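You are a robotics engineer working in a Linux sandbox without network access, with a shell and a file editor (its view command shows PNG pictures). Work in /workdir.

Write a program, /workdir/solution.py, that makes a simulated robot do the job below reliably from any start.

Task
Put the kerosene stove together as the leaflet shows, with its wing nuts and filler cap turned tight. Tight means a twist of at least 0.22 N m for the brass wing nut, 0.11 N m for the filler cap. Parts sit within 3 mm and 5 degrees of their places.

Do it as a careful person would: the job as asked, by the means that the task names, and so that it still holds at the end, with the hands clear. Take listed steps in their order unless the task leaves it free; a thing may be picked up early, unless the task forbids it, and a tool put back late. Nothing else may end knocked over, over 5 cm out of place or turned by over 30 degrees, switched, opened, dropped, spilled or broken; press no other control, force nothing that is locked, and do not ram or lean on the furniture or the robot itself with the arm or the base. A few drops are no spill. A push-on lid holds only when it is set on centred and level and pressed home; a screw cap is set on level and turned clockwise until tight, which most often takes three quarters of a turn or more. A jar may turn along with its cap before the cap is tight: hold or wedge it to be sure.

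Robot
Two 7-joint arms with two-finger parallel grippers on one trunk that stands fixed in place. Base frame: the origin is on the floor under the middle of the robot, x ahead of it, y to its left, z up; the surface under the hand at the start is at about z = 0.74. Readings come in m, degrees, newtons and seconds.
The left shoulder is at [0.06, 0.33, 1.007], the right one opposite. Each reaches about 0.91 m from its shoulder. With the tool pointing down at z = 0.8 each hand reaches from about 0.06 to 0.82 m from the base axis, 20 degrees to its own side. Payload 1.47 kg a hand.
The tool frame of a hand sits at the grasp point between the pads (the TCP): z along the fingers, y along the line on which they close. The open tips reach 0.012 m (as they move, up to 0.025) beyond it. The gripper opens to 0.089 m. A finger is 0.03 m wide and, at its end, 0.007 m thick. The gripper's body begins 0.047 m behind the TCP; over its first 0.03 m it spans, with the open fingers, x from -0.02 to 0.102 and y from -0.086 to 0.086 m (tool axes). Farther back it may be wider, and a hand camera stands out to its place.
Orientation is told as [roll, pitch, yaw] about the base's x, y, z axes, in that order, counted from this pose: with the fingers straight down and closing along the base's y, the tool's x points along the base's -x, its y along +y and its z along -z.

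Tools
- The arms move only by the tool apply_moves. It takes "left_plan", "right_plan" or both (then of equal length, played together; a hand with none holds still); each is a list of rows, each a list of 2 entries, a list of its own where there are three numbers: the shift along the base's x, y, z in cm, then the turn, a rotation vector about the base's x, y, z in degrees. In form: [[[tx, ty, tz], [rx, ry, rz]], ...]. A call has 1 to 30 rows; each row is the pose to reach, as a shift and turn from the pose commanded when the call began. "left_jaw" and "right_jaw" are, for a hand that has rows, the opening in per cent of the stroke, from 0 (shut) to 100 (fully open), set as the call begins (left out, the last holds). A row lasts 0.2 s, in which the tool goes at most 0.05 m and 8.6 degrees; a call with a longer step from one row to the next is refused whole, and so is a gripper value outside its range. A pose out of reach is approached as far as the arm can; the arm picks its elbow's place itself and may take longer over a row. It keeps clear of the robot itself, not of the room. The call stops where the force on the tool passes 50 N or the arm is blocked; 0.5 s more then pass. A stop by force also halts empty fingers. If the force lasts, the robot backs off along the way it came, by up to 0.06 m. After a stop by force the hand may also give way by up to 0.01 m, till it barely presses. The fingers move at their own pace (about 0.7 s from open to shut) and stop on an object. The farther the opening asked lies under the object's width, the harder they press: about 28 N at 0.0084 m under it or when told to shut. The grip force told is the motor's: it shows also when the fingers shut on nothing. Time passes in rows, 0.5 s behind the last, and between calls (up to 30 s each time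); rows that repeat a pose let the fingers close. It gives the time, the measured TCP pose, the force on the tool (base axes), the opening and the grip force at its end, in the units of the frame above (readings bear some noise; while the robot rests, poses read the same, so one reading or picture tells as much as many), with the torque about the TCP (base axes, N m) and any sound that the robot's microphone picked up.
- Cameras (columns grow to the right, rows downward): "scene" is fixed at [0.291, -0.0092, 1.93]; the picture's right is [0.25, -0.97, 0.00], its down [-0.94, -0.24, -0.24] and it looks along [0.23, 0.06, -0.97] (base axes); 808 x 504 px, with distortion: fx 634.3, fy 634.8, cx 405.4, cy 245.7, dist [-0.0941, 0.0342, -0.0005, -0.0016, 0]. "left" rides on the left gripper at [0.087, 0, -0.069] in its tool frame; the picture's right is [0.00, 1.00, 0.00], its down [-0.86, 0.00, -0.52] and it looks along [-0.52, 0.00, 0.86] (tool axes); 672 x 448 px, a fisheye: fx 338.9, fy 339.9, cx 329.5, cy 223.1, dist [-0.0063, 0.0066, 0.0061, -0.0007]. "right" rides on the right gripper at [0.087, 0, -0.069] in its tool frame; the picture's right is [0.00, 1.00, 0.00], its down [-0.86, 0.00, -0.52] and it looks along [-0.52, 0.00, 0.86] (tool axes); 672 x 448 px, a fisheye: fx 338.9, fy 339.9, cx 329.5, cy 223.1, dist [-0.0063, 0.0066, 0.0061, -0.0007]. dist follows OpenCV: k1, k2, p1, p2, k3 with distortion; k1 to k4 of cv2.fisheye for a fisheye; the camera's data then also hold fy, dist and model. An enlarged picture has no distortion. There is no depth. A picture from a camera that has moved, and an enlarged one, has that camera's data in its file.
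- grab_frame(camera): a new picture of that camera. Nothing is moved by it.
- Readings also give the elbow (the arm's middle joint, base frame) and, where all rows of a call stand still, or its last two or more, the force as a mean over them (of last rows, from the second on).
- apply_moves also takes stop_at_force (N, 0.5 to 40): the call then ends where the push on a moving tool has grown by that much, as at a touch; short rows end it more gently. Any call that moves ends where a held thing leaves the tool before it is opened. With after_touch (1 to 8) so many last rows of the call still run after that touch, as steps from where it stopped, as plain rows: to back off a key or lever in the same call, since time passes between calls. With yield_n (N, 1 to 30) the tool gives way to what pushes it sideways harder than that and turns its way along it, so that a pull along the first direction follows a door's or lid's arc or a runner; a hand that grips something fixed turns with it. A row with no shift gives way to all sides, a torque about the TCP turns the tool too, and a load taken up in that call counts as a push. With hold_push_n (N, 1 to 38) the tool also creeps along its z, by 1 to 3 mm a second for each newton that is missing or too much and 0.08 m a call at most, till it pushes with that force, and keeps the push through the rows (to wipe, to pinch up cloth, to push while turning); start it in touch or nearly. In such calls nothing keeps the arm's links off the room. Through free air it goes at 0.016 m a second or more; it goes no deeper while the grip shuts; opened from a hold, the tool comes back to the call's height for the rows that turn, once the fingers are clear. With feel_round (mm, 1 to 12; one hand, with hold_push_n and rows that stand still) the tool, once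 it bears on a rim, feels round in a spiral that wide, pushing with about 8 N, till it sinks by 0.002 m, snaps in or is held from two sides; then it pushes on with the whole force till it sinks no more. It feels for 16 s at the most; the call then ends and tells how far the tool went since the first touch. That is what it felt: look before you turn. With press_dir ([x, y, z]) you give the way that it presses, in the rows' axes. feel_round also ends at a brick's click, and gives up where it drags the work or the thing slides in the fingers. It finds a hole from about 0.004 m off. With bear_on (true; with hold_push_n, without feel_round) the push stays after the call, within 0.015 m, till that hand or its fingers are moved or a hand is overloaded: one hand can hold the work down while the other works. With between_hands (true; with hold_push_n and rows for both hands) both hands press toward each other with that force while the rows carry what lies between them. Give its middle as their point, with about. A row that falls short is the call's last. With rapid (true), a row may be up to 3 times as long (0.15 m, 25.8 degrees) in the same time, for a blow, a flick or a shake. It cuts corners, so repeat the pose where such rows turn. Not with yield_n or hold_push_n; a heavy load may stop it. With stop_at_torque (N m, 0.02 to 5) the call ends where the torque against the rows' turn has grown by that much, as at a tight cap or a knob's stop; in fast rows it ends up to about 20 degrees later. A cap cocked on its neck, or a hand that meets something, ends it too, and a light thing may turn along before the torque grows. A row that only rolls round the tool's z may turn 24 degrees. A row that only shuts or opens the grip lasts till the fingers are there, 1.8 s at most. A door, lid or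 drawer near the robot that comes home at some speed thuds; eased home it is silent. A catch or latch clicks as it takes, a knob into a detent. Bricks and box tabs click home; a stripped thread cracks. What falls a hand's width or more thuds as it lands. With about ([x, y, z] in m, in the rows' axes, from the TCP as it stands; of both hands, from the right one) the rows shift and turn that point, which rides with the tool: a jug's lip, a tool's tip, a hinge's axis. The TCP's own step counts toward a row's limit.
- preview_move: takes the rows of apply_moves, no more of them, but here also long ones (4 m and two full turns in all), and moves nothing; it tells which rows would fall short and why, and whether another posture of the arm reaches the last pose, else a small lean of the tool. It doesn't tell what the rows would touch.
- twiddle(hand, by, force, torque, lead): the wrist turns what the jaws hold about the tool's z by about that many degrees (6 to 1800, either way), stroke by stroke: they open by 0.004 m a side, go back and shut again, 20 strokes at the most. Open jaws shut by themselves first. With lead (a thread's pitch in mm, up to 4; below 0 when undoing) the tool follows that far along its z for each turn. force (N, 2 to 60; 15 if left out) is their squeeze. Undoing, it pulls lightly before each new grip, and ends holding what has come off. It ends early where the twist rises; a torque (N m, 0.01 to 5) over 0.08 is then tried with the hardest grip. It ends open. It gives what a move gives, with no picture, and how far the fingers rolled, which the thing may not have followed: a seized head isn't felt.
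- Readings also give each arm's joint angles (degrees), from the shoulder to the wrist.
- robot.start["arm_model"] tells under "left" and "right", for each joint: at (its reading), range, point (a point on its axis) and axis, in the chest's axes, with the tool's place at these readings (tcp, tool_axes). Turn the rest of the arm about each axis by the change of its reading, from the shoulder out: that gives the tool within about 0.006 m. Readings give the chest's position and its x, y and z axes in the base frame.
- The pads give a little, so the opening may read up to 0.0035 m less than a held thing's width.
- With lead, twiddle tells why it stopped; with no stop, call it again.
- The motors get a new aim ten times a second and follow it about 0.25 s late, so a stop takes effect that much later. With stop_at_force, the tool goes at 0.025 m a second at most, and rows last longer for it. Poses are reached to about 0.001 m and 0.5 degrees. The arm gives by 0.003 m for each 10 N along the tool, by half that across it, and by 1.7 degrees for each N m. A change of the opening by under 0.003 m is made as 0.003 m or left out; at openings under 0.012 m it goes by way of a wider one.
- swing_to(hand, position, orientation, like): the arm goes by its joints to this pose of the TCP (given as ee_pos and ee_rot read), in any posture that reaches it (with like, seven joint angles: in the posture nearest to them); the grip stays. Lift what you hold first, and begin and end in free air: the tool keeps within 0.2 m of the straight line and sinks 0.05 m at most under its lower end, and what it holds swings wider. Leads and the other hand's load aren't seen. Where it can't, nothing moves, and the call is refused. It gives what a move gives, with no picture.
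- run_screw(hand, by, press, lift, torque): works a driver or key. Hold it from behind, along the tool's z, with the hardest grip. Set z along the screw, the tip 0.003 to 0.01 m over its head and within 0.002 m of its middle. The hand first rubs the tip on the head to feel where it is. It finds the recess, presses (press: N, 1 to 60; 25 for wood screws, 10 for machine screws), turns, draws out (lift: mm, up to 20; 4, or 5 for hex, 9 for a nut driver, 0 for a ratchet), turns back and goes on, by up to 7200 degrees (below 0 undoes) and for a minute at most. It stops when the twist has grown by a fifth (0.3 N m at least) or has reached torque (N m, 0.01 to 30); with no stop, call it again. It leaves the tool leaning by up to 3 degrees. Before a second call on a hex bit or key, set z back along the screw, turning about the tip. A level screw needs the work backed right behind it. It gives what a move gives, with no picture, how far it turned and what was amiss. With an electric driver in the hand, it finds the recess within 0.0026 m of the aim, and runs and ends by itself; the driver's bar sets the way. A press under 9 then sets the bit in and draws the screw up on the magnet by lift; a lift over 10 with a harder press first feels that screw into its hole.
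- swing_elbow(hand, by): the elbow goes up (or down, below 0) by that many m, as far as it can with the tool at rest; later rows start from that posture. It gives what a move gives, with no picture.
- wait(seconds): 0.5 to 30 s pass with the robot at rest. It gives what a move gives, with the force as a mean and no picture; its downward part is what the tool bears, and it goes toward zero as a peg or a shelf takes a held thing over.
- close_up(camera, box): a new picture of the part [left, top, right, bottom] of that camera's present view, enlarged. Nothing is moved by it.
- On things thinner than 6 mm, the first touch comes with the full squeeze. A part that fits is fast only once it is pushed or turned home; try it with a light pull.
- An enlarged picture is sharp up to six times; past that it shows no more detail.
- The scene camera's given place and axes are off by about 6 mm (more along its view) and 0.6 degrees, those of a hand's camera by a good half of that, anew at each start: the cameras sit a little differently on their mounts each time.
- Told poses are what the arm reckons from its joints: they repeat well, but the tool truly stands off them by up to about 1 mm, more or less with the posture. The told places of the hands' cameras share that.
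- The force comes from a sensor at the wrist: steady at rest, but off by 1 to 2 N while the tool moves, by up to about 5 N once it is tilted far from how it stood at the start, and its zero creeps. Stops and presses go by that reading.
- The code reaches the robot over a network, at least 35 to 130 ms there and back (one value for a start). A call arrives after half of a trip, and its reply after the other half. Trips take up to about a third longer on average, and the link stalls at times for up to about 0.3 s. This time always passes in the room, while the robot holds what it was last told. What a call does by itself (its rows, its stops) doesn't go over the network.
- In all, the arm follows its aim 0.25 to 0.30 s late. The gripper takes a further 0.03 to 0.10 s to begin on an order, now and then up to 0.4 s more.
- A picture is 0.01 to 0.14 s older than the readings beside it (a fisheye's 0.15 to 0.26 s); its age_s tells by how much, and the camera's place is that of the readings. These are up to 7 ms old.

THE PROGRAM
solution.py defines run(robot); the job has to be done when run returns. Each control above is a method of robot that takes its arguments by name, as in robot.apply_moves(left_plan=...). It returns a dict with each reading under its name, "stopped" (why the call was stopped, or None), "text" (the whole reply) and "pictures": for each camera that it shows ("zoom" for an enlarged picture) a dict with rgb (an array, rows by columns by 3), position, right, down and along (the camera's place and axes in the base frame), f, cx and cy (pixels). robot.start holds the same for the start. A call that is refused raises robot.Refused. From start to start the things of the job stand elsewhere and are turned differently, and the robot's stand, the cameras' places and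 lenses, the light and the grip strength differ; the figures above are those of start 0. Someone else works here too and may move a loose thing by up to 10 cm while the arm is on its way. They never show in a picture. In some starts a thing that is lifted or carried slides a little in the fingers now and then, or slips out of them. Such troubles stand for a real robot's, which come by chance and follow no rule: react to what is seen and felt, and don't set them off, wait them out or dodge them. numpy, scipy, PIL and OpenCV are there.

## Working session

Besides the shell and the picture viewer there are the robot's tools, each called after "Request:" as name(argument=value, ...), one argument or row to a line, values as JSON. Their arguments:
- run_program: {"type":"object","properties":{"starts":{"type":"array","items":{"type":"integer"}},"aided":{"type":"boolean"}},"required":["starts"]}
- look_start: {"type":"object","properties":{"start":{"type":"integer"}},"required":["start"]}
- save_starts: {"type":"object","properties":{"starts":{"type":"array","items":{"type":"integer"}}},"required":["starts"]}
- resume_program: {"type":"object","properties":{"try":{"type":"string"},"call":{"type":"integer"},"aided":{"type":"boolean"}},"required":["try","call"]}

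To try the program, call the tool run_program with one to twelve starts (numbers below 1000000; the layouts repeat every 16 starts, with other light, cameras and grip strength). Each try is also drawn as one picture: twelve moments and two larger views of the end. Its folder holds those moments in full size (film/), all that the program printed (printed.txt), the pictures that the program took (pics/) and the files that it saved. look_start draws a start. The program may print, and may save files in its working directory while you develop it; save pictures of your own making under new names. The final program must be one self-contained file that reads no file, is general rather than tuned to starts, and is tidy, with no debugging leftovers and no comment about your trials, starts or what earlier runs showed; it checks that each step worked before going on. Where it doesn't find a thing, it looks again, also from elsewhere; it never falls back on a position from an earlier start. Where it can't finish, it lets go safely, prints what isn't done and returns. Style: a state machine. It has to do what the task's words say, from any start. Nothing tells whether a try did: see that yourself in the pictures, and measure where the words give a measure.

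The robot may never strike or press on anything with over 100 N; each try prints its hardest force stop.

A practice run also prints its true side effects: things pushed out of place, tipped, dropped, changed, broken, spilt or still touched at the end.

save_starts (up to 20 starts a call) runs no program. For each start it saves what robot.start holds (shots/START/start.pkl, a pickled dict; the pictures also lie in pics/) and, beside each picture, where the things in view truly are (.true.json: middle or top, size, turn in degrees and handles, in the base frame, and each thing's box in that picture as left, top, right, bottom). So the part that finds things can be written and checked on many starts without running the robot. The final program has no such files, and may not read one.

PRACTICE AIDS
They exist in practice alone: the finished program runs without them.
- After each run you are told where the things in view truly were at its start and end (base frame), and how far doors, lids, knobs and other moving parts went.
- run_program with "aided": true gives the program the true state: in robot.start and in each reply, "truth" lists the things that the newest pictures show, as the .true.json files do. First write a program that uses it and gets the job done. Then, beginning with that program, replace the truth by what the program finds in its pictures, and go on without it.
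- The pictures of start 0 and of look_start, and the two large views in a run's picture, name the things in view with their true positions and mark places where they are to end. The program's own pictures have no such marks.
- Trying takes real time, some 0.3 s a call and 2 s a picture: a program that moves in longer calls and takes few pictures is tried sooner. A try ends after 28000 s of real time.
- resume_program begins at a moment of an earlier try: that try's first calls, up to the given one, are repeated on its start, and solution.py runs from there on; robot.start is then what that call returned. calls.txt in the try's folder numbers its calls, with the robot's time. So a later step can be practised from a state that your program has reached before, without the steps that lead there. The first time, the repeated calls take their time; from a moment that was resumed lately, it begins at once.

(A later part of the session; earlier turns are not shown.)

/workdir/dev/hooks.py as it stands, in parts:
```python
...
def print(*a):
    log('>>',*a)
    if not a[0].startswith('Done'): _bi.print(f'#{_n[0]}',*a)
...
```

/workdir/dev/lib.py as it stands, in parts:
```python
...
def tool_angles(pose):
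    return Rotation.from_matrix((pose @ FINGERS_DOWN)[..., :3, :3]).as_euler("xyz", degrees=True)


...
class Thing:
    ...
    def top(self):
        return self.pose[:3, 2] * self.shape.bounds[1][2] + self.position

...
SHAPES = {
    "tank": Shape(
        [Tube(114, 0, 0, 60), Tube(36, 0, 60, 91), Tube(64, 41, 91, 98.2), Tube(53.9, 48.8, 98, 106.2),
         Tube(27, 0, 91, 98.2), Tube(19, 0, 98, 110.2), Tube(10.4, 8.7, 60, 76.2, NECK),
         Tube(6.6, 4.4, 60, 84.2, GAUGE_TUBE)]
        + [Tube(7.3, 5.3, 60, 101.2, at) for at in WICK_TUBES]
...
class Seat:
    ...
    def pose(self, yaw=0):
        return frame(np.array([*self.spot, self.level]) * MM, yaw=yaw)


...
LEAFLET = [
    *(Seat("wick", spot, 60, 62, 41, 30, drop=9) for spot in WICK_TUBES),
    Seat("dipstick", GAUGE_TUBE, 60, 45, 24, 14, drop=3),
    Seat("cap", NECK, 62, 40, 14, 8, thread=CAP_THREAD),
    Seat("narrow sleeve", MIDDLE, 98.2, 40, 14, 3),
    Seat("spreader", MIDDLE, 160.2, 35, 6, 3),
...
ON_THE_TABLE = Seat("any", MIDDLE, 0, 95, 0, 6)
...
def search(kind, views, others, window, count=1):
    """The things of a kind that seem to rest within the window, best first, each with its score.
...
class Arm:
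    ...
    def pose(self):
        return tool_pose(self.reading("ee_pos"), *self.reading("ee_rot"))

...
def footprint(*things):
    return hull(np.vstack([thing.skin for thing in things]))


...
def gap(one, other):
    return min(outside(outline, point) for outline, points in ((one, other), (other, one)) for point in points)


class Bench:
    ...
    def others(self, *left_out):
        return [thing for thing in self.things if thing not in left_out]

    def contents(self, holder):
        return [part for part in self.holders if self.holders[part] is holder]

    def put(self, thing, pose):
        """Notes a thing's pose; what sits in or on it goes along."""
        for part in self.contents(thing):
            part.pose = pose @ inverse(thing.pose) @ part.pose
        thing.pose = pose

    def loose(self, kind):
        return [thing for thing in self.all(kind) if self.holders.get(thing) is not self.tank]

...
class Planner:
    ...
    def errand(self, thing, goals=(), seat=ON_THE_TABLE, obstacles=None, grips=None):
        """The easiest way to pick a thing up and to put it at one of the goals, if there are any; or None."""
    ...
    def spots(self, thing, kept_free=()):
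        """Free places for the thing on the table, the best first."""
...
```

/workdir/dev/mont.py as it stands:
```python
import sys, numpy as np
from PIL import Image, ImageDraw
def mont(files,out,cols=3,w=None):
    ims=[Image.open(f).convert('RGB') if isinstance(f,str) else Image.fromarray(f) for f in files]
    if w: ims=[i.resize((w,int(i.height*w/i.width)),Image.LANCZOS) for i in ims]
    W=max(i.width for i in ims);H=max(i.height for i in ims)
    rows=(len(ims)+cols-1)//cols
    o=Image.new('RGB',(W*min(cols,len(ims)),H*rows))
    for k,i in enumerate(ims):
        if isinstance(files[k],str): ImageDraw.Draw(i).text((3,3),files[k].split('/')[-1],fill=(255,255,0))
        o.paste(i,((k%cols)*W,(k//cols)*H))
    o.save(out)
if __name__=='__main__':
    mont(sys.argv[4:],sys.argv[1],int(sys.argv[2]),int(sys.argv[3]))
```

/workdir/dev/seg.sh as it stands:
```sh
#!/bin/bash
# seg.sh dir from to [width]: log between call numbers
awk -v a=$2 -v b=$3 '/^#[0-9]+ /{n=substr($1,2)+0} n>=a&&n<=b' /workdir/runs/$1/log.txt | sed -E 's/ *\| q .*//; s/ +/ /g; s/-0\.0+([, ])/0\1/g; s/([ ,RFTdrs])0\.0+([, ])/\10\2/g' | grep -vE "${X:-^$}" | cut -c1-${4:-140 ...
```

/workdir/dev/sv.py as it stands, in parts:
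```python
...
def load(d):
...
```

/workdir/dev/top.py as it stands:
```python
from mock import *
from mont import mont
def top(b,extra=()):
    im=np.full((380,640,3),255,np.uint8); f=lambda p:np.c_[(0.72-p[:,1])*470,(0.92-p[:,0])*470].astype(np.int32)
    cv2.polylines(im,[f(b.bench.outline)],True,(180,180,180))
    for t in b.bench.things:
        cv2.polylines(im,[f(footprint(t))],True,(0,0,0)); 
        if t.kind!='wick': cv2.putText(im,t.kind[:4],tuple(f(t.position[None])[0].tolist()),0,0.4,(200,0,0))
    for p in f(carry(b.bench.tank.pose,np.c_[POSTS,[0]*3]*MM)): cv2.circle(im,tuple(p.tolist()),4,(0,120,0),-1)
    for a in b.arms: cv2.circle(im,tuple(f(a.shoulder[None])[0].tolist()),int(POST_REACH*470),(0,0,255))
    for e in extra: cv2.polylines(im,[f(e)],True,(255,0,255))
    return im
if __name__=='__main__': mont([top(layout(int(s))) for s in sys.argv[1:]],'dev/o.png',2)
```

```bash
cd /workdir && for d in runs/014_* runs/031_* runs/036_*; do echo -n "${d:14}:"; grep -hoE "jaw=0 .* w[0-9.]+/[0-9]+" $d/log.txt 2>/dev/null| head -3 | tail -1 | sed -E 's/.*\///' | tr '\n' ' '; done; echo; for s in 49 51 52 60 61 62; do echo $s; awk '/^== pick plate/{f=1} /^== check plate/{f=0} f' runs/036_start$s/log.txt | grep -E "jaw=0|l7 |look_at_load" | sed -E 's/ *\| q .*//; s/ +/ /g' | cut -c1-120; done; python - <<'E'
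import json
for t in json.load(open('/workdir/shots/2/pics/000_scene.true.json'))['things'] if isinstance(json.load(open('/workdir/shots/2/pics/000_scene.true.json')),dict) else json.load(open('/workdir/shots/2/pics/000_scene.true.json')):
    if 'plate' in str(t): print(t)
E
```

```text
16:17:18:19:20:21:22:23:24:25:26:27:33:28 34:27 35:26 36:27 38:28 39:28 40:27 43:28 44:28 45:28 46:28 47:49:24 50:20 51:28 52:28 54:26 55:24 59:23 60:28 61:22 62:22 
49
#380 t729 l1 jaw=0 P337.1,-145.1,767.0 R0.0,0.1,96.4 F0.6,-0.3,-0.3 T0.04,0.10,0.03 w14.3/25
#381 t731 l7 P337.7,-144.4,862.2 R0.0,0.1,96.4 F0.5,-0.3,-0.8 T0.05,0.05,0.02 w14.3/25
 fit look_at_load nut M(0.94,165) d0.0,0.3,0.0 r0.3,-0.0,0.1 s-0.3
#394 t756 l1 jaw=0 P639.6,283.7,767.1 R-1.2,0.2,73.7 F-2.7,0.7,9.6 T-0.04,0.18,-0.04 w0.0/19
#397 t762 l7 jaw=73 P634.0,345.2,856.6 R-0.9,-0.1,113.5 F0.8,-0.4,-0.9 T0.06,0.10,0.03 w65.3/0
#404 t773 l1 jaw=0 P584.3,413.5,762.0 R-0.6,0.2,-162.7 F-0.6,-1.3,4.2 T-0.33,0.08,-0.13 w57.5/25
#405 t775 l7 P583.5,413.8,854.9 R-1.3,0.0,-162.5 F0.3,-0.5,-2.9 T0.32,0.10,0.01 w57.5/25
 fit look_at_load plate M(0.77,242) d-0.3,0.3,-0.1 r0.0,0.1,0.8 s0.1
 best_fit look_at_load plate M(0.76,240) d-0.2,0.2,-0.2 r0.0,0.1,0.9 s0.2
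#412 t792 l7 force=4 P459.0,-67.1,966.3 R-0.6,0.1,32.0 F0.5,-0.4,-3.0 T-0.13,-0.08,0.02 w57.5/25
51
#402 t706 l1 jaw=0 P701.7,500.5,762.5 R-0.7,-0.2,-77.9 F1.1,0.4,4.6 T0.02,0.21,-0.03 w57.6/28
#403 t708 l7 P699.9,499.9,854.9 R-1.5,-0.2,-77.9 F0.4,0.0,-2.4 T-0.06,0.27,-0.01 w57.6/28
 fit look_at_load plate M(0.82,255) d0.3,0.1,-0.8 r-0.3,-0.2,-0.1 s0.1
#409 t718 l7 force=4 P553.5,182.2,966.4 R-1.5,0.3,-106.9 F0.2,0.0,-2.7 T0.07,0.24,0.00 w57.6/27
52
#427 t768 l1 jaw=0 P662.3,311.8,762.5 R-1.2,0.1,63.1 F-2.2,0.2,3.6 T-0.04,-0.30,0.00 w57.6/28
#428 t770 l7 P661.9,311.9,856.2 R-1.5,0.3,63.0 F-0.8,0.3,-3.0 T-0.15,-0.34,0.00 w57.6/28
 fit look_at_load plate M(0.80,270) d0.1,0.1,-0.3 r0.1,-0.1,0.1 s0.1
#434 t781 l7 force=4 P564.5,-11.0,966.8 R-1.2,0.0,46.5 F-0.8,0.0,-2.5 T-0.19,-0.31,0.02 w57.6/27
60
#331 t586 r1 jaw=0 P388.2,211.6,769.0 R0.1,0.1,-19.2 F-0.4,0.3,-0.4 T-0.03,-0.07,0.00 w33.5/28
 fit look_at_load nut M(0.84,127) d-0.0,-0.4,0.1 r0.2,-0.0,-0.0 s-0.5
#345 t619 l1 jaw=0 P670.4,506.2,761.9 R-0.9,-0.1,93.3 F-0.1,-0.3,4.8 T-0.13,0.63,0.01 w57.6/28
#346 t621 l7 P670.4,506.4,856.0 R-1.4,-0.1,93.3 F-0.1,0.0,-2.2 T-0.01,-0.27,-0.02 w57.6/28
 fit look_at_load plate M(0.72,221) d0.6,0.2,0.2 r-0.1,-0.2,0.1 s-0.0
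 best_fit look_at_load plate M(0.74,226) d0.6,0.1,0.3 r-0.2,-0.0,0.1 s-0.2
#353 t639 l7 force=4 P455.1,216.5,965.7 R-1.1,0.0,-82.6 F-0.3,-0.2,-1.8 T-0.03,0.19,0.00 w57.6/28
61
#336 t603 l1 jaw=0 P426.2,153.0,767.3 R0.0,-0.1,92.9 F0.0,0.1,0.6 T-0.03,0.00,0.01 w14.4/22
#337 t605 l7 P425.4,152.1,845.4 R0.0,-0.1,92.9 F-0.1,0.0,0.0 T-0.02,-0.01,0.01 w0.0/18 the held thing left the to
#346 t628 r1 jaw=0 P428.4,153.7,766.4 R0.2,-0.4,-88.0 F-1.3,0.1,-0.6 T-0.02,-0.21,0.00 w14.4/22
 fit look_at_load nut M(0.96,162) d-0.1,-0.1,0.1 r-0.0,-0.5,-0.1 s-0.6
#359 t654 r1 jaw=0 P426.3,109.5,766.8 R0.0,-0.2,-10.3 F-1.4,-0.1,-0.9 T-0.01,-0.20,-0.01 w14.4/22
 fit look_at_load nut M(0.96,162) d0.6,-0.2,0.4 r0.2,-0.1,-0.0 s-0.9
#373 t686 l1 jaw=0 P403.6,1.2,766.4 R0.0,0.0,61.6 F-0.3,-0.2,0.7 T0.02,-0.02,0.02 w14.4/21
#374 t688 l7 P403.4,1.7,861.5 R0.0,0.0,61.6 F-0.1,0.0,0.4 T-0.01,0.00,0.01 w14.4/22
 fit look_at_load nut M(0.96,153) d-0.2,0.5,-0.1 r-0.2,-0.3,-0.2 s0.3
#386 t710 l1 jaw=0 P705.2,304.7,762.2 R-0.8,0.1,62.2 F-1.3,-1.0,5.6 T0.36,0.52,0.27 w57.6/22
#387 t712 l7 P705.0,305.2,855.2 R-1.1,-0.2,62.1 F-0.3,0.0,-2.0 T-0.12,-0.25,0.01 w57.6/22
 fit look_at_load plate M(0.88,296) d-0.1,-0.0,-0.2 r0.2,-0.1,0.6 s0.2
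#394 t726 l7 force=4 P556.9,139.6,966.0 R-0.8,0.4,-169.5 F0.2,-0.3,-1.9 T0.21,0.01,0.01 w57.6/22
62
#396 t676 r1 jaw=0 P449.7,180.1,766.7 R0.0,0.0,139.7 F0.0,0.0,-0.2 T-0.02,0.00,0.00 w14.4/22
 fit look_at_load nut M(0.94,170) d0.4,-0.1,0.3 r-0.5,-0.0,-0.2 s-0.8
#410 t706 l1 jaw=0 P697.0,363.7,769.0 R0.2,0.1,-96.4 F-0.4,0.5,-0.2 T-0.07,-0.06,0.00 w33.6/22
#411 t708 l7 P696.8,364.1,863.5 R0.0,-0.1,-96.4 F-0.5,0.5,-0.3 T-0.07,-0.07,0.00 w33.6/22
 fit look_at_load nut M(0.87,132) d-0.4,-0.1,-0.2 r0.0,-0.1,0.2 s-0.1
#424 t738 l1 jaw=0 P584.3,684.7,762.2 R-1.0,0.4,-165.7 F0.3,0.0,3.2 T-0.15,-0.11,-0.10 w57.6/22
#425 t740 l7 P583.5,684.7,855.6 R-1.4,-0.1,-165.7 F-0.5,0.5,-2.7 T0.16,-0.02,0.00 w57.6/22
 fit look_at_load plate M(0.80,279) d1.0,0.3,-0.4 r-0.0,-0.1,-0.0 s0.1
#432 t752 l7 force=4 P643.7,298.3,966.5 R-1.3,0.3,167.2 F-0.6,0.7,-2.7 T0.13,-0.15,0.00 w57.6/22
{'name': 'stove top plate', 'centre': [0.71, 0.405, 0.746], 'size': [0.242, 0.238, 0.012], 'yaw': -116.0, 'tilt': 0, 'foot_top_z': [0.74, 0.752], 'box': [143, 140, 246, 240]}
```

```bash
cd /workdir && for d in runs/036_* runs/031_start{33,36,40,44}; do echo -n "${d:14}: "; grep -hE "^  fit look_at_load" $d/log.txt | python -c "
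import sys,re
n=0
for l in sys.stdin:
    m=re.search(r'load (.*) M\(([\d.]+),\d+\) d(\S+) r(\S+)',l); d=eval(m[3]); r=eval(m[4]); n+=1
    if max(map(abs,d))>1.6 or max(map(abs,r))>2.2 or float(m[2])<0.6: print(m[1],m[2],d,r,end='; ')
print(n)"; done | cut -c1-420; X='review|^==' dev/seg.sh 036_start61 252 262 130; grep -n "slipped\|left the to" runs/03[0126]*/log.txt | sed -E 's/ *\| q .*//; s/ +/ /g; s/log.txt:[0-9]+//' | cut -c6-150
```

```text
49: chimney 0.55 (0.3, -0.4, 0.3) (0.6, -0.8, 0.0); 19
50: chimney 0.55 (-0.2, 1.1, 0.2) (-1.1, 0.0, -0.0); 13
51: nut 0.54 (0.2, 0.2, 0.2) (0.0, 0.5, 0.8); cap 0.86 (-1.8, 0.1, -0.9) (-0.0, -1.7, 0.0); wide sleeve 0.30 (1.1, 0.9, 0.0) (-0.6, -0.4, -0.2); 17
52: 18
54: 6
55: 10
59: 10
60: nut 0.55 (0.1, -0.2, 0.2) (0.9, -0.2, 1.4); 18
61: chimney 0.52 (-1.4, 0.8, -0.1) (-0.4, -0.2, 0.0); pan ring 0.57 (-0.6, 0.1, 0.4) (-0.1, -0.2, 0.1); 20
62: pan ring 0.30 (-0.2, 0.5, 0.5) (-0.1, -1.1, -0.1); 19
33: wick 0.82 (-1.8, 0.4, -0.0) (-0.0, -1.0, 0.0); dipstick 0.89 (0.6, 0.5, 1.7) (0.0, -1.9, 0.3); 16
36: wick 0.85 (-1.9, -0.2, -0.1) (0.3, -1.7, 0.0); wick 0.70 (-1.7, -0.0, -0.1) (-0.1, -1.3, -0.0); pan ring 0.74 (-1.7, 0.0, 1.6) (0.1, -2.1, -0.0); 18
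40: pan ring 0.54 (1.6, 0.3, 0.7) (0.0, 1.1, -0.0); 18
44: cap 0.55 (0.4, -0.5, 0.1) (-2.5, -0.6, -0.0); spreader 0.92 (-0.8, -2.0, -0.4) (1.8, -0.8, 0.6); chimney 0.47 (0.5, -0.2, -0.2) (-0.2, 1.0, 0.0); nut 0.87 (0.8, -1.7, 0.6) (0.3, 0.1, 0.0); 15
#252 t458 r19 force=4 P610.4,-354.5,808.4 R0,0.1,-179.7 F-0.9,0.3,-0.4 T-0.04,-0.14,0 w69.9/0
#253 t460 r1 jaw=0 P610.3,-354.6,808.5 R0,0.1,-179.7 F-0.8,0.3,-0.4 T-0.02,-0.13,-0.01 w52.0/22
#254 t461 r7 P609.7,-354.4,880.0 R0,0.2,-179.7 F-1.0,-0.1,-0.6 T0.02,-0.15,-0.02 w0.0/13 the held thing left the to
>> Setback: the narrow sleeve didn't come up with the hand.
#255 t462 r1 jaw=11.2 P610.0,-354.4,880.4 R0,0.2,-179.7 F-0.8,-0.1,-0.5 T0.02,-0.14,-0.01 w10.0/0
#256 t464 r4 P610.2,-354.2,940.0 R0,0.3,-179.7 F-0.8,0.1,-0.6 T-0.01,-0.13,-0.01 w10.0/0
 errand narrow sleeve right seat 0.8 0,0,105 -> 0,-0,-45 cpu 0
#257 t467 r11 jaw=78.7 P609.8,-354.8,903.5 R0,0.1,104.9 F-0.9,-0.2,-0.4 T0.03,-0.15,-0.01 w69.9/0
>> The narrow sleeve stands elsewhere now.
 errand narrow sleeve right seat 0.8 0,0,105 -> 0,-0,-45 cpu 0
#259 t468 r2 jaw=78.7 P610.4,-361.5,903.5 R-0.1,0.1,104.9 F-0.7,0.2,-0.7 T-0.03,-0.11,0 w69.9/0
 find_near fetch narrow sleeve M(0.88,143) d-0.6,0.1,0 r0,0,0 s-0.2
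#262 t469 r1 P610.2,-361.5,903.1 R0,0.1,104.9 F-0.6,0.1,-0.7 T-0.02,-0.10,-0.01 w69.9/0
031_start33/:#319 t581 r7 P320.7,-458.6,927.5 R0.1,-0.2,-120.1 F0.6,0.2,-0.5 T-0.04,0.10,-0.02 w0.0/23 the held thing left the to
031_start33/:#363 t656 l17 P606.6,155.3,1033.2 R-1.4,0.0,60.1 F0.0,0.0,0.7 T0.02,0.02,0.02 w0.0/22 the held thing left the to
031_start33/:>> Setback: the left hand was stopped on its way (stopped in row 9 (left hand): the held thing left the tool; the commanded pose is 
031_start33/:#400 t719 l7 P627.2,170.6,857.1 R-1.7,0.0,61.4 F0.4,-0.4,1.1 T0.07,0.06,0.03 w3.2/4 the held thing left the to
031_start33/:#409 t737 l7 P625.2,179.4,802.7 R1.7,0.1,-113.3 F-0.3,0.3,0.5 T-0.03,-0.02,0.02 w0.0/22 the held thing left the to
031_start33/:#422 t761 r7 P452.0,195.1,808.2 R1.3,-0.3,105.4 F0.5,0.3,0.2 T-0.06,0.10,-0.02 w0.0/23 the held thing left the to
031_start33/:#433 t780 r7 P460.7,193.9,793.4 R-1.5,0.0,-74.5 F0.7,0.4,0.0 T-0.08,0.13,-0.03 w0.0/22 the held thing left the to
031_start33/:#445 t809 l14 P624.1,167.8,865.0 R-1.5,0.0,54.4 F-0.4,0.3,0.8 T-0.03,-0.04,0.03 w0.0/21 the held thing left the to
031_start33/:>> Setback: the left hand was stopped on its way (stopped in row 1 (left hand): the held thing left the tool; the commanded pose is 
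031_start34/:#88 t152 l6 force=25 P628.6,77.4,876.8 R0.0,11.0,178.0 F0.6,-0.2,0.0 T0.02,0.09,0.00 w0.0/22 the held thing left the to
031_start34/:>> Setback: the tank wouldn't slide (stopped in row 4 (left hand): the held thing left the tool; the commanded pose is now the measu
031_start34/:#100 t168 l4 force=25 P624.2,76.0,875.9 R-0.1,10.7,178.0 F0.3,-0.1,0.1 T0.02,0.09,-0.01 w0.0/16 the held thing left the to
031_start34/:>> Setback: the tank wouldn't slide (stopped in row 4 (left hand): the held thing left the tool; the commanded pose is now the measu
031_start34/:#114 t187 l6 force=25 P615.2,77.2,874.0 R0.1,10.6,178.2 F0.5,0.1,0.0 T-0.01,0.08,-0.01 w0.0/23 the held thing left the to
031_start34/:>> Setback: the tank wouldn't slide (stopped in row 5 (left hand): the held thing left the tool; the commanded pose is now the measu
031_start35/:#98 t203 l1 jaw=0 P727.5,151.9,876.0 R-0.1,9.7,165.2 F0.2,0.4,0.2 T-0.07,0.01,0.00 w0.0/21 the held thing left the to
031_start35/:#107 t218 l25 force=25 P721.0,153.5,876.4 R-0.3,-10.3,30.2 F0.6,0.3,-0.1 T-0.06,0.07,0.01 w0.0/19 the held thing left the to
031_start35/:>> Setback: the tank wouldn't slide (stopped in row 3 (left hand): the held thing left the tool; the commanded pose is now the measu
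031_start35/:#118 t233 l1 jaw=0 P726.5,152.6,876.2 R-0.1,-9.8,30.1 F-0.2,0.7,1.5 T-0.08,0.12,0.00 w0.0/19 the held thing left the to
031_start35/:#127 t249 l25 force=25 P716.9,150.9,876.2 R0.1,10.4,165.1 F0.2,0.5,0.1 T-0.10,0.02,-0.02 w0.0/20 the held thing left the to
031_start35/:>> Setback: the tank wouldn't slide (stopped in row 3 (left hand): the held thing left the tool; the commanded pose is now the measu
031_start35/:#141 t273 l25 force=25 P719.5,153.5,876.8 R0.1,10.7,165.3 F0.3,0.3,-0.5 T-0.07,0.02,-0.01 w0.0/19 the held thing left the to
031_start35/:>> Setback: the tank wouldn't slide (stopped in row 3 (left hand): the held thing left the tool; the commanded pose is now the measu
031_start36/:#332 t607 l7 P657.8,304.4,856.1 R-1.8,0.0,57.5 F0.4,0.0,0.2 T0.01,0.02,-0.01 w0.0/10 the held thing left the to
031_start40/:#339 t626 l16 P701.6,374.4,1030.8 R-1.5,0.2,107.1 F-0.3,-0.2,0.1 T0.07,-0.04,-0.03 w0.0/17 the held thing left the to
031_start40/:>> Setback: the left hand was stopped on its way (stopped in row 6 (left hand): the held thing left the tool; the commanded pose is 
031_start44/:>> Setback: the plate slipped out of the fingers.
031_start46/:#74 t129 l8 force=25 P638.0,207.3,875.2 R-0.1,0.1,-91.4 F-0.4,0.3,1.2 T0.03,0.02,0.00 w0.0/22 the held thing left the to
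031_start46/:>> Setback: the tank wouldn't slide (stopped in row 3 (left hand): the held thing left the tool; the commanded pose is now the measu
031_start46/:#88 t148 l8 force=25 P643.5,206.4,875.5 R0.9,0.0,-91.7 F0.0,0.7,-0.5 T-0.10,0.00,0.02 w0.0/21 the held thing left the to
031_start46/:>> Setback: the tank wouldn't slide (stopped in row 4 (left hand): the held thing left the tool; the commanded pose is now the measu
031_start46/:#115 t187 l8 force=25 P639.4,205.4,877.5 R0.4,9.6,-91.7 F0.1,0.0,0.3 T-0.01,0.01,0.00 w0.0/22 the held thing left the to
031_start46/:>> Setback: the tank wouldn't slide (stopped in row 3 (left hand): the held thing left the tool; the commanded pose is now the measu
031_start46/:#129 t205 l7 force=25 P635.5,205.7,877.2 R0.8,9.5,-91.4 F-0.1,0.1,0.9 T-0.01,0.05,0.00 w0.0/20 the held thing left the to
031_start46/:>> Setback: the tank wouldn't slide (stopped in row 4 (left hand): the held thing left the tool; the commanded pose is now the measu
032_start33/:#52 t115 l7 P636.7,285.2,836.0 R-7.6,-0.2,73.7 F-0.3,-0.1,0.3 T0.00,-0.03,0.01 w0.0/22 the held thing left the to
032_start33/:#86 t227 l10 P633.7,279.0,933.3 R7.6,-0.1,-111.1 F0.1,-0.1,0.3 T0.01,0.02,0.03 w0.0/20 the held thing left the to
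032_start33/:#156 t408 l7 P628.3,271.8,847.7 R-7.8,-0.2,64.0 F-0.2,0.2,0.5 T-0.03,-0.02,0.02 w0.0/22 the held thing left the to
036_start50/:#380 t661 l7 P628.6,445.3,801.5 R-1.4,0.2,-115.7 F0.0,0.6,0.2 T-0.08,0.02,0.01 w0.0/16 the held thing left the to
036_start50/:#389 t675 l7 P626.5,383.9,813.2 R-1.2,0.2,-75.6 F0.3,0.4,0.7 T-0.05,0.04,0.02 w0.0/17 the held thing left the to
036_start50/:#398 t690 l7 P681.1,489.4,812.8 R-1.2,0.0,-157.6 F0.1,0.4,-0.4 T-0.06,0.04,0.01 w0.0/16 the held thing left the to
036_start50/:#439 t763 l7 P631.7,394.1,804.0 R-1.2,0.3,-81.9 F0.0,0.2,-0.1 T-0.02,0.01,0.01 w0.0/13 the held thing left the to
036_start51/:#99 t209 l25 force=25 P515.4,159.4,828.6 R0.0,0.3,150.0 F-0.1,-0.2,0.3 T0.02,-0.01,0.01 w0.0/20 the held thing left the to
036_start51/:>> Setback: the tank wouldn't slide (stopped in row 25 (left hand): the held thing left the tool; the commanded pose is now the meas
036_start52/:#787 t1513 l3 P444.9,-30.0,968.0 R-0.2,0.1,60.8 F-0.2,0.6,0.8 T-0.06,-0.13,0.07 w8.5/2 the held thing left the to
036_start59/:#111 t242 l23 force=25 P524.0,178.7,828.1 R-0.1,-0.1,151.2 F0.1,-0.1,-0.3 T0.03,0.03,0.00 w0.0/14 the held thing left the to
036_start59/:>> Setback: the tank wouldn't slide (stopped in row 21 (left hand): the held thing left the tool; the commanded pose is now the meas
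036_start61/:#254 t461 r7 P609.7,-354.4,880.0 R0.0,0.2,-179.7 F-1.0,-0.1,-0.6 T0.02,-0.15,-0.02 w0.0/13 the held thing left the to
036_start61/:#337 t605 l7 P425.4,152.1,845.4 R0.0,-0.1,92.9 F-0.1,0.0,0.0 T-0.02,-0.01,0.01 w0.0/18 the held thing left the to
036_start61/:#503 t931 l3 P670.1,51.5,967.1 R0.2,-0.3,148.3 F-0.3,-0.1,0.4 T0.01,-0.03,0.01 w8.8/0 the held thing left the to
036_start61/:#702 t1324 l3 P527.0,-33.0,967.7 R0.2,0.1,-151.3 F0.1,0.1,0.7 T-0.01,0.01,0.01 w10.8/0 the held thing left the to
036_start62/:#721 t1331 l3 P571.4,130.2,967.8 R0.1,0.1,-152.9 F-0.9,-0.2,-0.3 T0.03,-0.15,0.01 w10.8/0 the held thing left the to
036_start62/:#729 t1342 l3 P571.8,130.6,967.5 R0.1,0.0,-165.6 F-1.1,-0.1,-0.2 T0.05,-0.16,0.03 w9.2/1 the held thing left the to
```

```bash
cd /workdir && X='^==' dev/seg.sh 036_start59 264 291 150 | grep -v "review.*M(0.[5-9]"; ls runs/036_start59 | grep -E "^o02[67]"
```

```text
#264 t486 l1 P685.6,63.8,877.0 R1.0,-50.6,60.2 F0.2,-0.2,-0.3 T0.03,0.04,0.05 w14.4/24
#265 t487 l1 P683.4,67.3,876.5 R1.0,-50.7,60.1 F0.1,-0.3,0 T0.02,0.04,0.03 w14.4/23
#266 t489 l7 force=4 P683.4,66.9,872.6 R1.0,-50.7,60.2 F0.5,-0.5,0.6 T0.07,0.05,0.07 w14.4/23 the force on the tool chan
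#267 t490 l1 P683.0,67.3,877.0 R1.0,-50.7,60.2 F0.3,-0.5,-0.3 T0.07,0.04,0.06 w14.4/23
#268 t491 l1 P683.1,60.8,876.8 R1.4,-50.4,59.6 F0.2,-0.4,-0.7 T0.08,0.02,0.06 w14.4/23
#269 t493 l7 force=4 P683.4,60.1,864.9 R1.4,-50.3,59.5 F-0.8,-1.3,-0.2 T-0.03,0.07,0.03 w14.4/23
#270 t494 l4 force=4 P683.4,60.5,850.2 R1.3,-50.4,59.6 F-0.1,-0.7,-0.3 T0.01,0.05,0.04 w14.4/23
#271 t495 l1 jaw=25.8 P683.5,60.5,850.3 R1.3,-50.4,59.7 F0.1,-0.4,0 T0.05,0.04,0.04 w23.7/0
#272 t497 l4 P683.3,60.2,892.4 R1.3,-50.4,59.6 F0,-0.2,0 T0.02,0.03,0.02 w23.7/0
 fit look_at_guide tank M(0.96,25) d-1.0,-1.3,0 r0,0.0,0 s-0.0
 fit shows_seated dipstick M(0.30,13) d-0.5,0.4,-2.0 r-1.4,-1.2,0 s-0.5
#274 t501 l17 jaw=100 P694.1,91.7,973.2 R-0.2,15.4,119.8 F-0.3,-0.1,-0.1 T0.02,-0.04,0.02 w88.8/0
 fit look_at_stove tank M(0.69,680) d1.5,0.9,0 r0,0.0,0 s0.2
 fit shows_seated dipstick M(0.16,13) d-0.2,0.5,2.1 r-1.2,-0.3,0 s-0.2
#277 t506 l18 jaw=100 P632.2,163.7,1068.5 R25.2,15.2,-120.0 F0,0.0,-0.4 T0.01,-0.02,0.01 w88.8/0
 fit look_at_stove tank M(0.75,1004) d-1.1,1.2,0 r0,0.0,0.2 s-0.4
 fit shows_seated dipstick M(0.11,8) d-0.3,0.2,-2.0 r-0.1,-0.3,0 s0.2
#280 t512 l23 jaw=100 P598.5,104.9,1068.2 R-25.0,15.2,59.8 F-0.1,0.2,0 T-0.02,0,0.00 w88.8/0
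 fit look_at_stove tank M(0.68,835) d0.1,-1.4,0 r0,0.0,0.1 s0.1
 fit shows_seated dipstick M(0.19,14) d-0.4,0,-3.8 r-0.2,-1.2,0 s0.1
>> Setback: the dipstick doesn't sit in its place.
#283 t513 l1 jaw=100 P598.5,104.8,1068.4 R-25.0,15.2,59.8 F-0.2,0.2,0 T-0.02,-0.02,0 w88.8/0
#284 t514 l5 P598.6,104.7,1128.3 R-25.0,15.2,59.8 F0.1,0.1,0.1 T0.01,0.02,0 w88.8/0
#285 t519 l18 jaw=100 P718.8,80.8,956.3 R-0.2,15.0,159.7 F-0.1,-0.1,-0.7 T0.03,-0.04,0.03 w88.8/0
#287 t524 l20 jaw=100 P584.6,46.9,1013.5 R0,-0.1,19.5 F0,-0.2,-0.1 T0.02,0,0.01 w88.8/0
#289 t530 l25 jaw=100 P625.7,146.1,1013.1 R0.1,0.3,-145.9 F0.1,-0.2,0.3 T0.03,0.02,0.01 w88.8/0
#290 t533 l12 jaw=100 P637.5,191.6,1013.1 R-0.3,0.3,-60.3 F0.2,-0.2,-0.1 T0.04,0.04,0 w88.8/0
 search discover dipstick [(0.88, '[697.9,-16.9,741.2 | 2.2,81.2,136.5]')]
>> Setback: no hand can bring the dipstick to its place.
o0273_look_at_guide_tank.jpg
o0273_shows_seated_dipstick.jpg
o0275_look_at_stove_tank.jpg
o0276_shows_seated_dipstick.jpg
o0278_look_at_stove_tank.jpg
o0279_shows_seated_dipstick.jpg
```

```bash
cd /workdir && X='^==' dev/seg.sh 036_start55 229 241 150 | grep -v "review.*M(0.[5-9]"; X='^==' dev/seg.sh 036_start55 92 93 150 | grep -v "review.*M(0.[5-9]"; grep "discover dip" runs/036_start55/log.txt; cat dev/pk.py
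```

```text
#229 t449 r23 P347.4,-445.4,1159.6 R0,-0.4,157.8 F-0.3,-0.4,-0.3 T0.05,-0.05,0 w23.6/0
#230 t454 l22 jaw=49.4 P420.0,-48.6,862.9 R0,-0.1,-105.2 F0.2,0,0.0 T0.01,0.03,0.01 w43.6/0
 find_near fetch cap M(0.85,82) d0.1,-0.8,0 r0,0,0 s0.5
#233 t455 l1 P420.1,-49.6,863.5 R0.1,-0.1,-105.2 F0,-0.4,0.2 T0.06,0.01,0 w43.6/0
#234 t459 l19 force=4 P419.9,-49.3,780.1 R0.2,-0.1,-105.2 F-0.1,0,0.8 T0,0.00,-0.01 w43.6/1 the force on the tool chan
>> Setback: the hand met something on its way down to the cap.
#235 t461 l1 jaw=60.2 P420.2,-49.2,780.0 R0.1,-0.1,-105.2 F0.3,-0.2,0.2 T0.04,0.05,0 w53.6/0
#236 t462 l5 P420.5,-49.5,840.6 R0.1,-0.2,-105.1 F0,0.3,0 T-0.03,0.02,-0.01 w53.6/0
 errand cap right seat 0.6 0,0,-90 -> 0,-0,-176 cpu 0
#237 t468 l23 P347.4,446.6,1159.6 R0.1,0.2,-158.1 F-0.1,-0.3,0.2 T0.05,0,0.00 w53.6/0
#238 t474 r23 jaw=49.4 P420.8,-48.0,863.4 R-0.1,-0.3,-89.9 F-0.2,-0.6,0 T0.09,-0.04,0 w43.6/0
 fit review cap M(0.26,25) d-2.0,-3.4,0 r0,0.0,0 s0.1
 search review cap [(0.81, '[442.9,-68.7,740.0 | 0,0.0,0.0]')]
>> The cap stands elsewhere now.
>> Setback: no hand can bring the cap to its place.
#240 t475 r1 jaw=60.2 P420.9,-48.1,863.6 R0,-0.3,-90.0 F0,-0.6,-0.1 T0.09,-0.02,0 w53.6/0
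#241 t477 r5 P420.4,-48.6,923.5 R0,-0.3,-90.0 F-0.1,-0.2,-0.4 T0.02,-0.02,-0.01 w53.6/0
>> Setback: no hand can bring the cap to its place.
#92 t210 l16 jaw=24.7 P502.0,400.2,912.7 R-0.2,-0.1,-91.1 F0.1,0,0.3 T0.01,0.03,-0.01 w22.4/0
 fit review dipstick M(0.38,35) d3.2,0.8,0 r-0.1,-0.2,2.0 s-0.1
 search review dipstick [(0.9, '[441.1,454.5,743.0 | -0.2,83.4,135.0]')]
>> The dipstick stands elsewhere now.
 errand wick left seat 0.8 0,0,-92 -> -0,-0,-86 cpu 0
  search discover dipstick [(0.6, '[387.7,448.0,743.1 | -6.6,83.6,51.0]')]
import sys,pickle,numpy as np
from PIL import Image
sys.path.insert(0,'dev')
from mont import mont
d=sys.argv[1]
ims=[pickle.load(open(f'{d}/{n}.pkl','rb'))['rgb'] for n in sys.argv[4:]]
mont(ims,'v/a.png',int(sys.argv[2]),int(sys.argv[3]))
```

```bash
cd /workdir && X='^==' dev/seg.sh 036_start59 222 262 150 | grep -v "review.*M(0.[5-9]" | grep -vE " l1 P" | head -36; cd runs/036_start59; ls o02[2-4]*; cat ../../dev/mont.py
```

```text
#222 t422 l22 jaw=71.9 P553.4,450.9,868.9 R0,0.0,86.2 F0.1,-0.1,0 T0.02,0.03,0.01 w64.4/0
 fit review rack M(1.00,165) d1.1,-1.9,0 r0,0,0 s-0.5
 find_near fetch rack M(0.99,173) d0.8,-1.0,0 r0,0.0,0 s-0.5
#226 t428 l19 force=4 P555.0,449.8,774.2 R0,0.0,86.2 F-0.1,-0.1,-0.1 T0.01,0,0.02 w64.4/0
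#227 t429 l1 jaw=0 P554.8,449.7,774.0 R0,0.0,86.2 F0.2,0,-0.1 T0.09,0.05,0.04 w50.1/23
#228 t431 l7 force=25 P576.9,424.7,773.9 R0,0.0,86.2 F-0.3,0.5,-0.3 T-0.16,0.03,-0.04 w50.1/23
#229 t432 l1 jaw=71.9 P577.1,424.4,774.0 R0,0.0,86.2 F0.2,-0.3,-0.2 T0.04,0.04,0.01 w63.6/0
#230 t435 l6 P576.7,424.8,868.1 R0.1,0,86.2 F0.1,0,-0.1 T0,0.02,0.01 w63.6/0
 find_near slide rack M(1.00,165) d0,-1.0,-0.1 r0,0.0,-0.1 s-0.6
 errand dipstick left seat 10.3 -0,33,-103 -> -0,-49,61 cpu 0
#232 t442 l23 jaw=30.3 P510.0,368.5,865.6 R0.2,33.2,-102.9 F0.1,-0.5,0 T0.05,0.02,0.02 w26.8/0
 find_near fetch dipstick M(0.96,53) d-1.9,-1.9,-0.1 r0,0.2,1.4 s-1.7
#236 t448 l19 force=4 P508.5,365.9,770.4 R0,33.1,-101.8 F0,-0.3,-0.2 T0.04,0.02,0.03 w26.8/0
#237 t449 l1 jaw=0 P508.4,366.0,770.1 R0,33.1,-101.8 F0.1,-0.2,0 T0.03,0.03,0.02 w14.4/22
#238 t451 l7 P508.1,366.1,865.1 R0,33.1,-101.8 F0.1,-0.3,-0.4 T0.06,0.02,0.02 w14.4/23
#239 t458 l30 P653.1,106.9,1041.2 R0.2,-42.7,75.6 F0.6,-0.6,0.2 T0.03,0.09,0.08 w14.4/23
#240 t459 l4 P687.1,68.8,1006.2 R0,-48.8,61.1 F0,-0.5,0.2 T0.03,0.03,0.04 w14.4/23
 fit look_at_stove tank M(0.76,796) d0,-0.2,0 r-0.1,0,-0.2 s0.2
#242 t461 l4 P686.8,69.1,893.5 R0,-48.6,60.8 F0.1,-0.2,-0.1 T0.01,0.04,0.03 w14.4/23
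 fit look_at_load dipstick M(0.66,31) d-0.1,-0.1,0.5 r-0.1,-0.2,0.1 s-2.2
 best_fit look_at_load dipstick M(0.94,46) d-3.5,-0.6,3.4 r0.4,2.0,-0.5 s-1.4
 fit look_at_guide tank M(0.94,15) d0.2,0.4,0 r0,0.0,0 s-0.0
#244 t463 l2 P684.2,64.6,877.4 R1.2,-50.3,60.0 F0.3,-0.1,-0.2 T0.01,0.06,0.05 w14.4/23
#245 t464 l7 force=4 P684.5,64.3,872.8 R1.1,-50.5,60.0 F0.5,-0.4,1.0 T-0.01,0.06,0.05 w14.4/23 the force on the tool chan
#248 t468 l7 force=4 P684.3,64.4,872.8 R1.1,-50.5,60.0 F0.4,-0.4,0.5 T0.01,0.05,0.06 w14.4/24 the force on the tool chan
#251 t472 l7 force=4 P682.6,61.9,872.8 R1.1,-50.5,60.0 F-0.2,-0.4,0.8 T0.02,0.02,0.02 w14.4/23 the force on the tool chan
#254 t475 l7 force=4 P683.4,65.5,872.6 R1.6,-50.8,59.6 F0.2,-0.2,0.2 T0.05,0.02,0.04 w14.4/23 the force on the tool chan
#257 t479 l7 force=4 P684.5,61.9,872.8 R1.1,-50.5,60.0 F0.1,-0.3,0.7 T0.03,0.03,0.03 w14.4/23 the force on the tool chan
#260 t482 l7 force=4 P681.8,63.7,872.7 R1.0,-50.7,60.2 F0.1,0,0.7 T-0.01,0.07,0.03 w14.4/23 the force on the tool chan
o0221_look_at_guide_tank.jpg
o0221_shows_seated_wick.jpg
o0224_fetch_rack.jpg
o0231_slide_rack.jpg
o0234_fetch_dipstick.jpg
o0241_look_at_stove_tank.jpg
o0243_look_at_guide_tank.jpg
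o0243_look_at_load_dipstick.jpg
import sys, numpy as np
from PIL import Image, ImageDraw
def mont(files,out,cols=3,w=None):
    ims=[Image.open(f).convert('RGB') if isinstance(f,str) else Image.fromarray(f) for f in files]
    if w: ims=[i.resize((w,int(i.height*w/i.width)),Image.LANCZOS) for i in ims]
    W=max(i.width for i in ims);H=max(i.height for i in ims)
    rows=(len(ims)+cols-1)//cols
    o=Image.new('RGB',(W*min(cols,len(ims)),H*rows))
    for k,i in enumerate(ims):
        if isinstance(files[k],str): ImageDraw.Draw(i).text((3,3),files[k].split('/')[-1],fill=(255,255,0))
        o.paste(i,((k%cols)*W,(k//cols)*H))
    o.save(out)
if __name__=='__main__':
    mont(sys.argv[4:],sys.argv[1],int(sys.argv[2]),int(sys.argv[3]))
```

```bash
cd /workdir/runs/036_start59; python ../../dev/mont.py ../../dev/o.png 3 500 o0234_fetch_dipstick.jpg o0243_look_at_load_dipstick.jpg o0243_look_at_guide_tank.jpg; cd /workdir; grep -hE "look_at_load dipstick|fetch dipstick" runs/036_*/log.txt | cut -c1-90; grep mount runs/036_start59/log.txt
```

```text
== fetch dipstick real 475
  find_near fetch dipstick M(0.94,49) d-0.2,0.2,-0.1 r0.2,0.1,1.5 s-0.3
  fit look_at_load dipstick M(0.89,58) d-0.1,0.1,0.3 r-0.0,-0.5,-0.2 s0.3
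== fetch dipstick real 513
  find_near fetch dipstick M(0.97,73) d0.3,-0.9,0.1 r-0.1,-0.1,-0.2 s-0.2
  fit look_at_load dipstick M(0.94,74) d0.1,-0.1,0.1 r-0.0,0.1,-0.0 s-0.5
== fetch dipstick real 440
  find_near fetch dipstick M(0.96,81) d-1.0,-1.9,-0.8 r-0.2,-1.0,-0.2 s0.4
  fit look_at_load dipstick M(0.97,74) d-0.4,0.2,-0.0 r-0.6,0.7,-0.8 s-0.2
== fetch dipstick real 501
  find_near fetch dipstick M(1.00,53) d-1.4,-2.0,-0.4 r0.5,0.2,-0.9 s-1.8
  fit look_at_load dipstick M(0.81,38) d-0.4,-0.7,0.6 r0.4,-0.5,-0.5 s-2.3
== fetch dipstick real 559
== fetch dipstick real 582
  find_near fetch dipstick M(0.96,72) d-1.3,-0.8,0.8 r0.4,0.9,-0.8 s0.4
  fit look_at_load dipstick M(0.81,66) d-0.0,-0.1,-0.0 r0.1,0.3,0.2 s0.3
== fetch dipstick real 497
  find_near fetch dipstick M(0.90,47) d-0.6,-0.8,-0.1 r0.0,0.1,-0.7 s-0.1
  fit look_at_load dipstick M(0.80,57) d0.2,-0.0,0.8 r-0.1,-1.0,-0.7 s0.3
== fetch dipstick real 530
  find_near fetch dipstick M(0.95,73) d-1.0,1.6,0.1 r0.1,-0.0,0.8 s0.2
  fit look_at_load dipstick M(0.90,74) d0.7,-0.1,0.5 r0.3,0.6,0.4 s-0.1
== fetch dipstick real 513
== fetch dipstick real 537
  find_near fetch dipstick M(0.96,53) d-1.9,-1.9,-0.1 r-0.0,0.2,1.4 s-1.7
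  fit look_at_load dipstick M(0.66,31) d-0.1,-0.1,0.5 r-0.1,-0.2,0.1 s-2.2
  best_fit look_at_load dipstick M(0.94,46) d-3.5,-0.6,3.4 r0.4,2.0,-0.5 s-1.4
== fetch dipstick real 368
  find_near fetch dipstick M(0.88,68) d-5.1,-7.4,0.6 r-0.6,1.4,11.1 s0.2
== fetch dipstick real 376
  find_near fetch dipstick M(0.96,71) d0.1,-0.2,0.2 r0.1,0.2,-0.1 s-0.2
  fit look_at_load dipstick M(0.83,65) d-0.1,0.3,0.1 r-0.0,0.5,-0.0 s-0.1
== fetch dipstick real 380
  find_near fetch dipstick M(0.97,74) d1.9,-0.2,-0.0 r-0.0,-0.3,-2.9 s-0.2
  fit look_at_load dipstick M(0.95,62) d0.9,0.5,0.9 r0.0,1.4,0.0 s-0.6
== fetch dipstick real 487
  find_near fetch dipstick M(0.96,55) d-0.4,-2.0,-0.3 r-0.0,0.4,0.5 s-1.2
  fit look_at_load dipstick M(0.87,46) d-0.9,-0.1,0.8 r0.0,-1.4,-0.0 s-1.7
  mount [712.7,163.0,739.7 | -0.1,-0.0,-88.7] [-2.8,-0.1,0.8 | 0.0,0.0,0.0] M(0.85,5349)
  mount [713.4,162.8,739.9 | -0.1,0.0,-88.9] [-0.0,-1.8,5.9 | 0.2,-0.1,-0.2] M(0.80,6824)
```

View /workdir/dev/o.png

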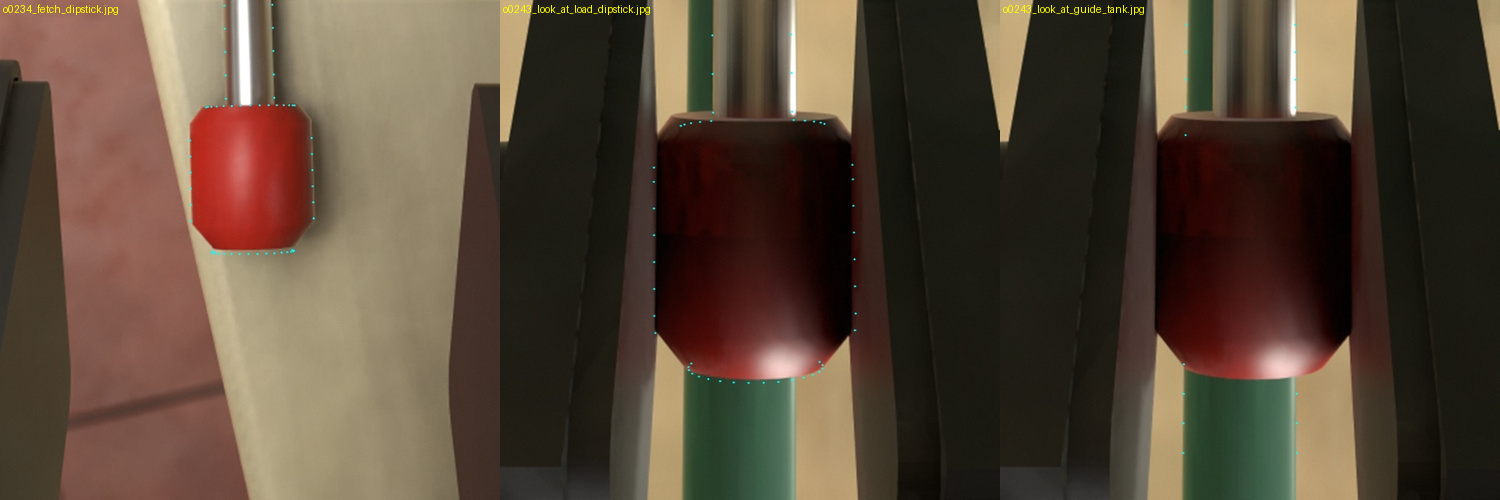

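```bash
cd /workdir && cat > dev/st.py <<'E'
# planner state of a run, offline
import sys,glob,pickle,os
from mock import *
import lib
from top import top,mont
class U(pickle.Unpickler):
    def persistent_load(s,p): return getattr(lib,p[1]) if p[0]=='c' else SHAPES[p[1]] if p[0]=='s' else (LEAFLET+[ON_THE_TABLE])[p[1]] if p[0]=='l' else None
def state(run,call=9999):
    f=[f for f in sorted(glob.glob(f'/workdir/runs/{run}/p0*.pkl')) if int(os.path.basename(f)[1:5])<=call][-1]
    b=U(open(f,'rb')).load()[0]
    for a in b.arms: put(b,a,a.rest_pose)
    return b
E
cat > dev/t.py <<'E'
from st import *
ims=[]
for r in ('036_start54','036_start55','036_start59'):
    b=state(r); B=b.bench; P=b.planner; part=B.loose(b.seats[0].kind)[0]; ims.append(top(b))
    e=P.errand(part); print(r,part.kind,part.position,'pick',e and (e.arm.side,e.effort,tool_angles(part.pose@e.grip.pose)),'spots',len(P.spots(part)))
    out=footprint(part)
    for bl in sorted(B.others(part,*B.holders),key=lambda t:gap(footprint(t),out))[:4]:
        e=P.errand(part,obstacles=B.others(part,bl,*B.contents(bl))); print('  ',bl.kind,round(gap(footprint(bl),out),3),e and e.effort,len(P.spots(bl)))
mont(ims,'dev/o.png',2)
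E
python dev/t.py
```

```text
036_start54 dipstick [0.448 0.411 0.741] pick None spots 10
   rack 0.0 1.1231857834339016 0
   plate 0.073 None 1
   tank 0.201 None 0
   nut 0.204 None 11
036_start55 cap [ 0.443 -0.069  0.74 ] pick None spots 15
   chimney 0.025 0.3 0
   tank 0.051 0.5675914133600685 0
   nut 0.168 None 13
   pan ring 0.182 None 1
036_start59 dipstick [ 0.698 -0.017  0.741] pick None spots 4
   chimney 0.02 2.296276048096515 0
   tank 0.033 None 0
   pan ring 0.074 None 0
   cap 0.084 None 6
```

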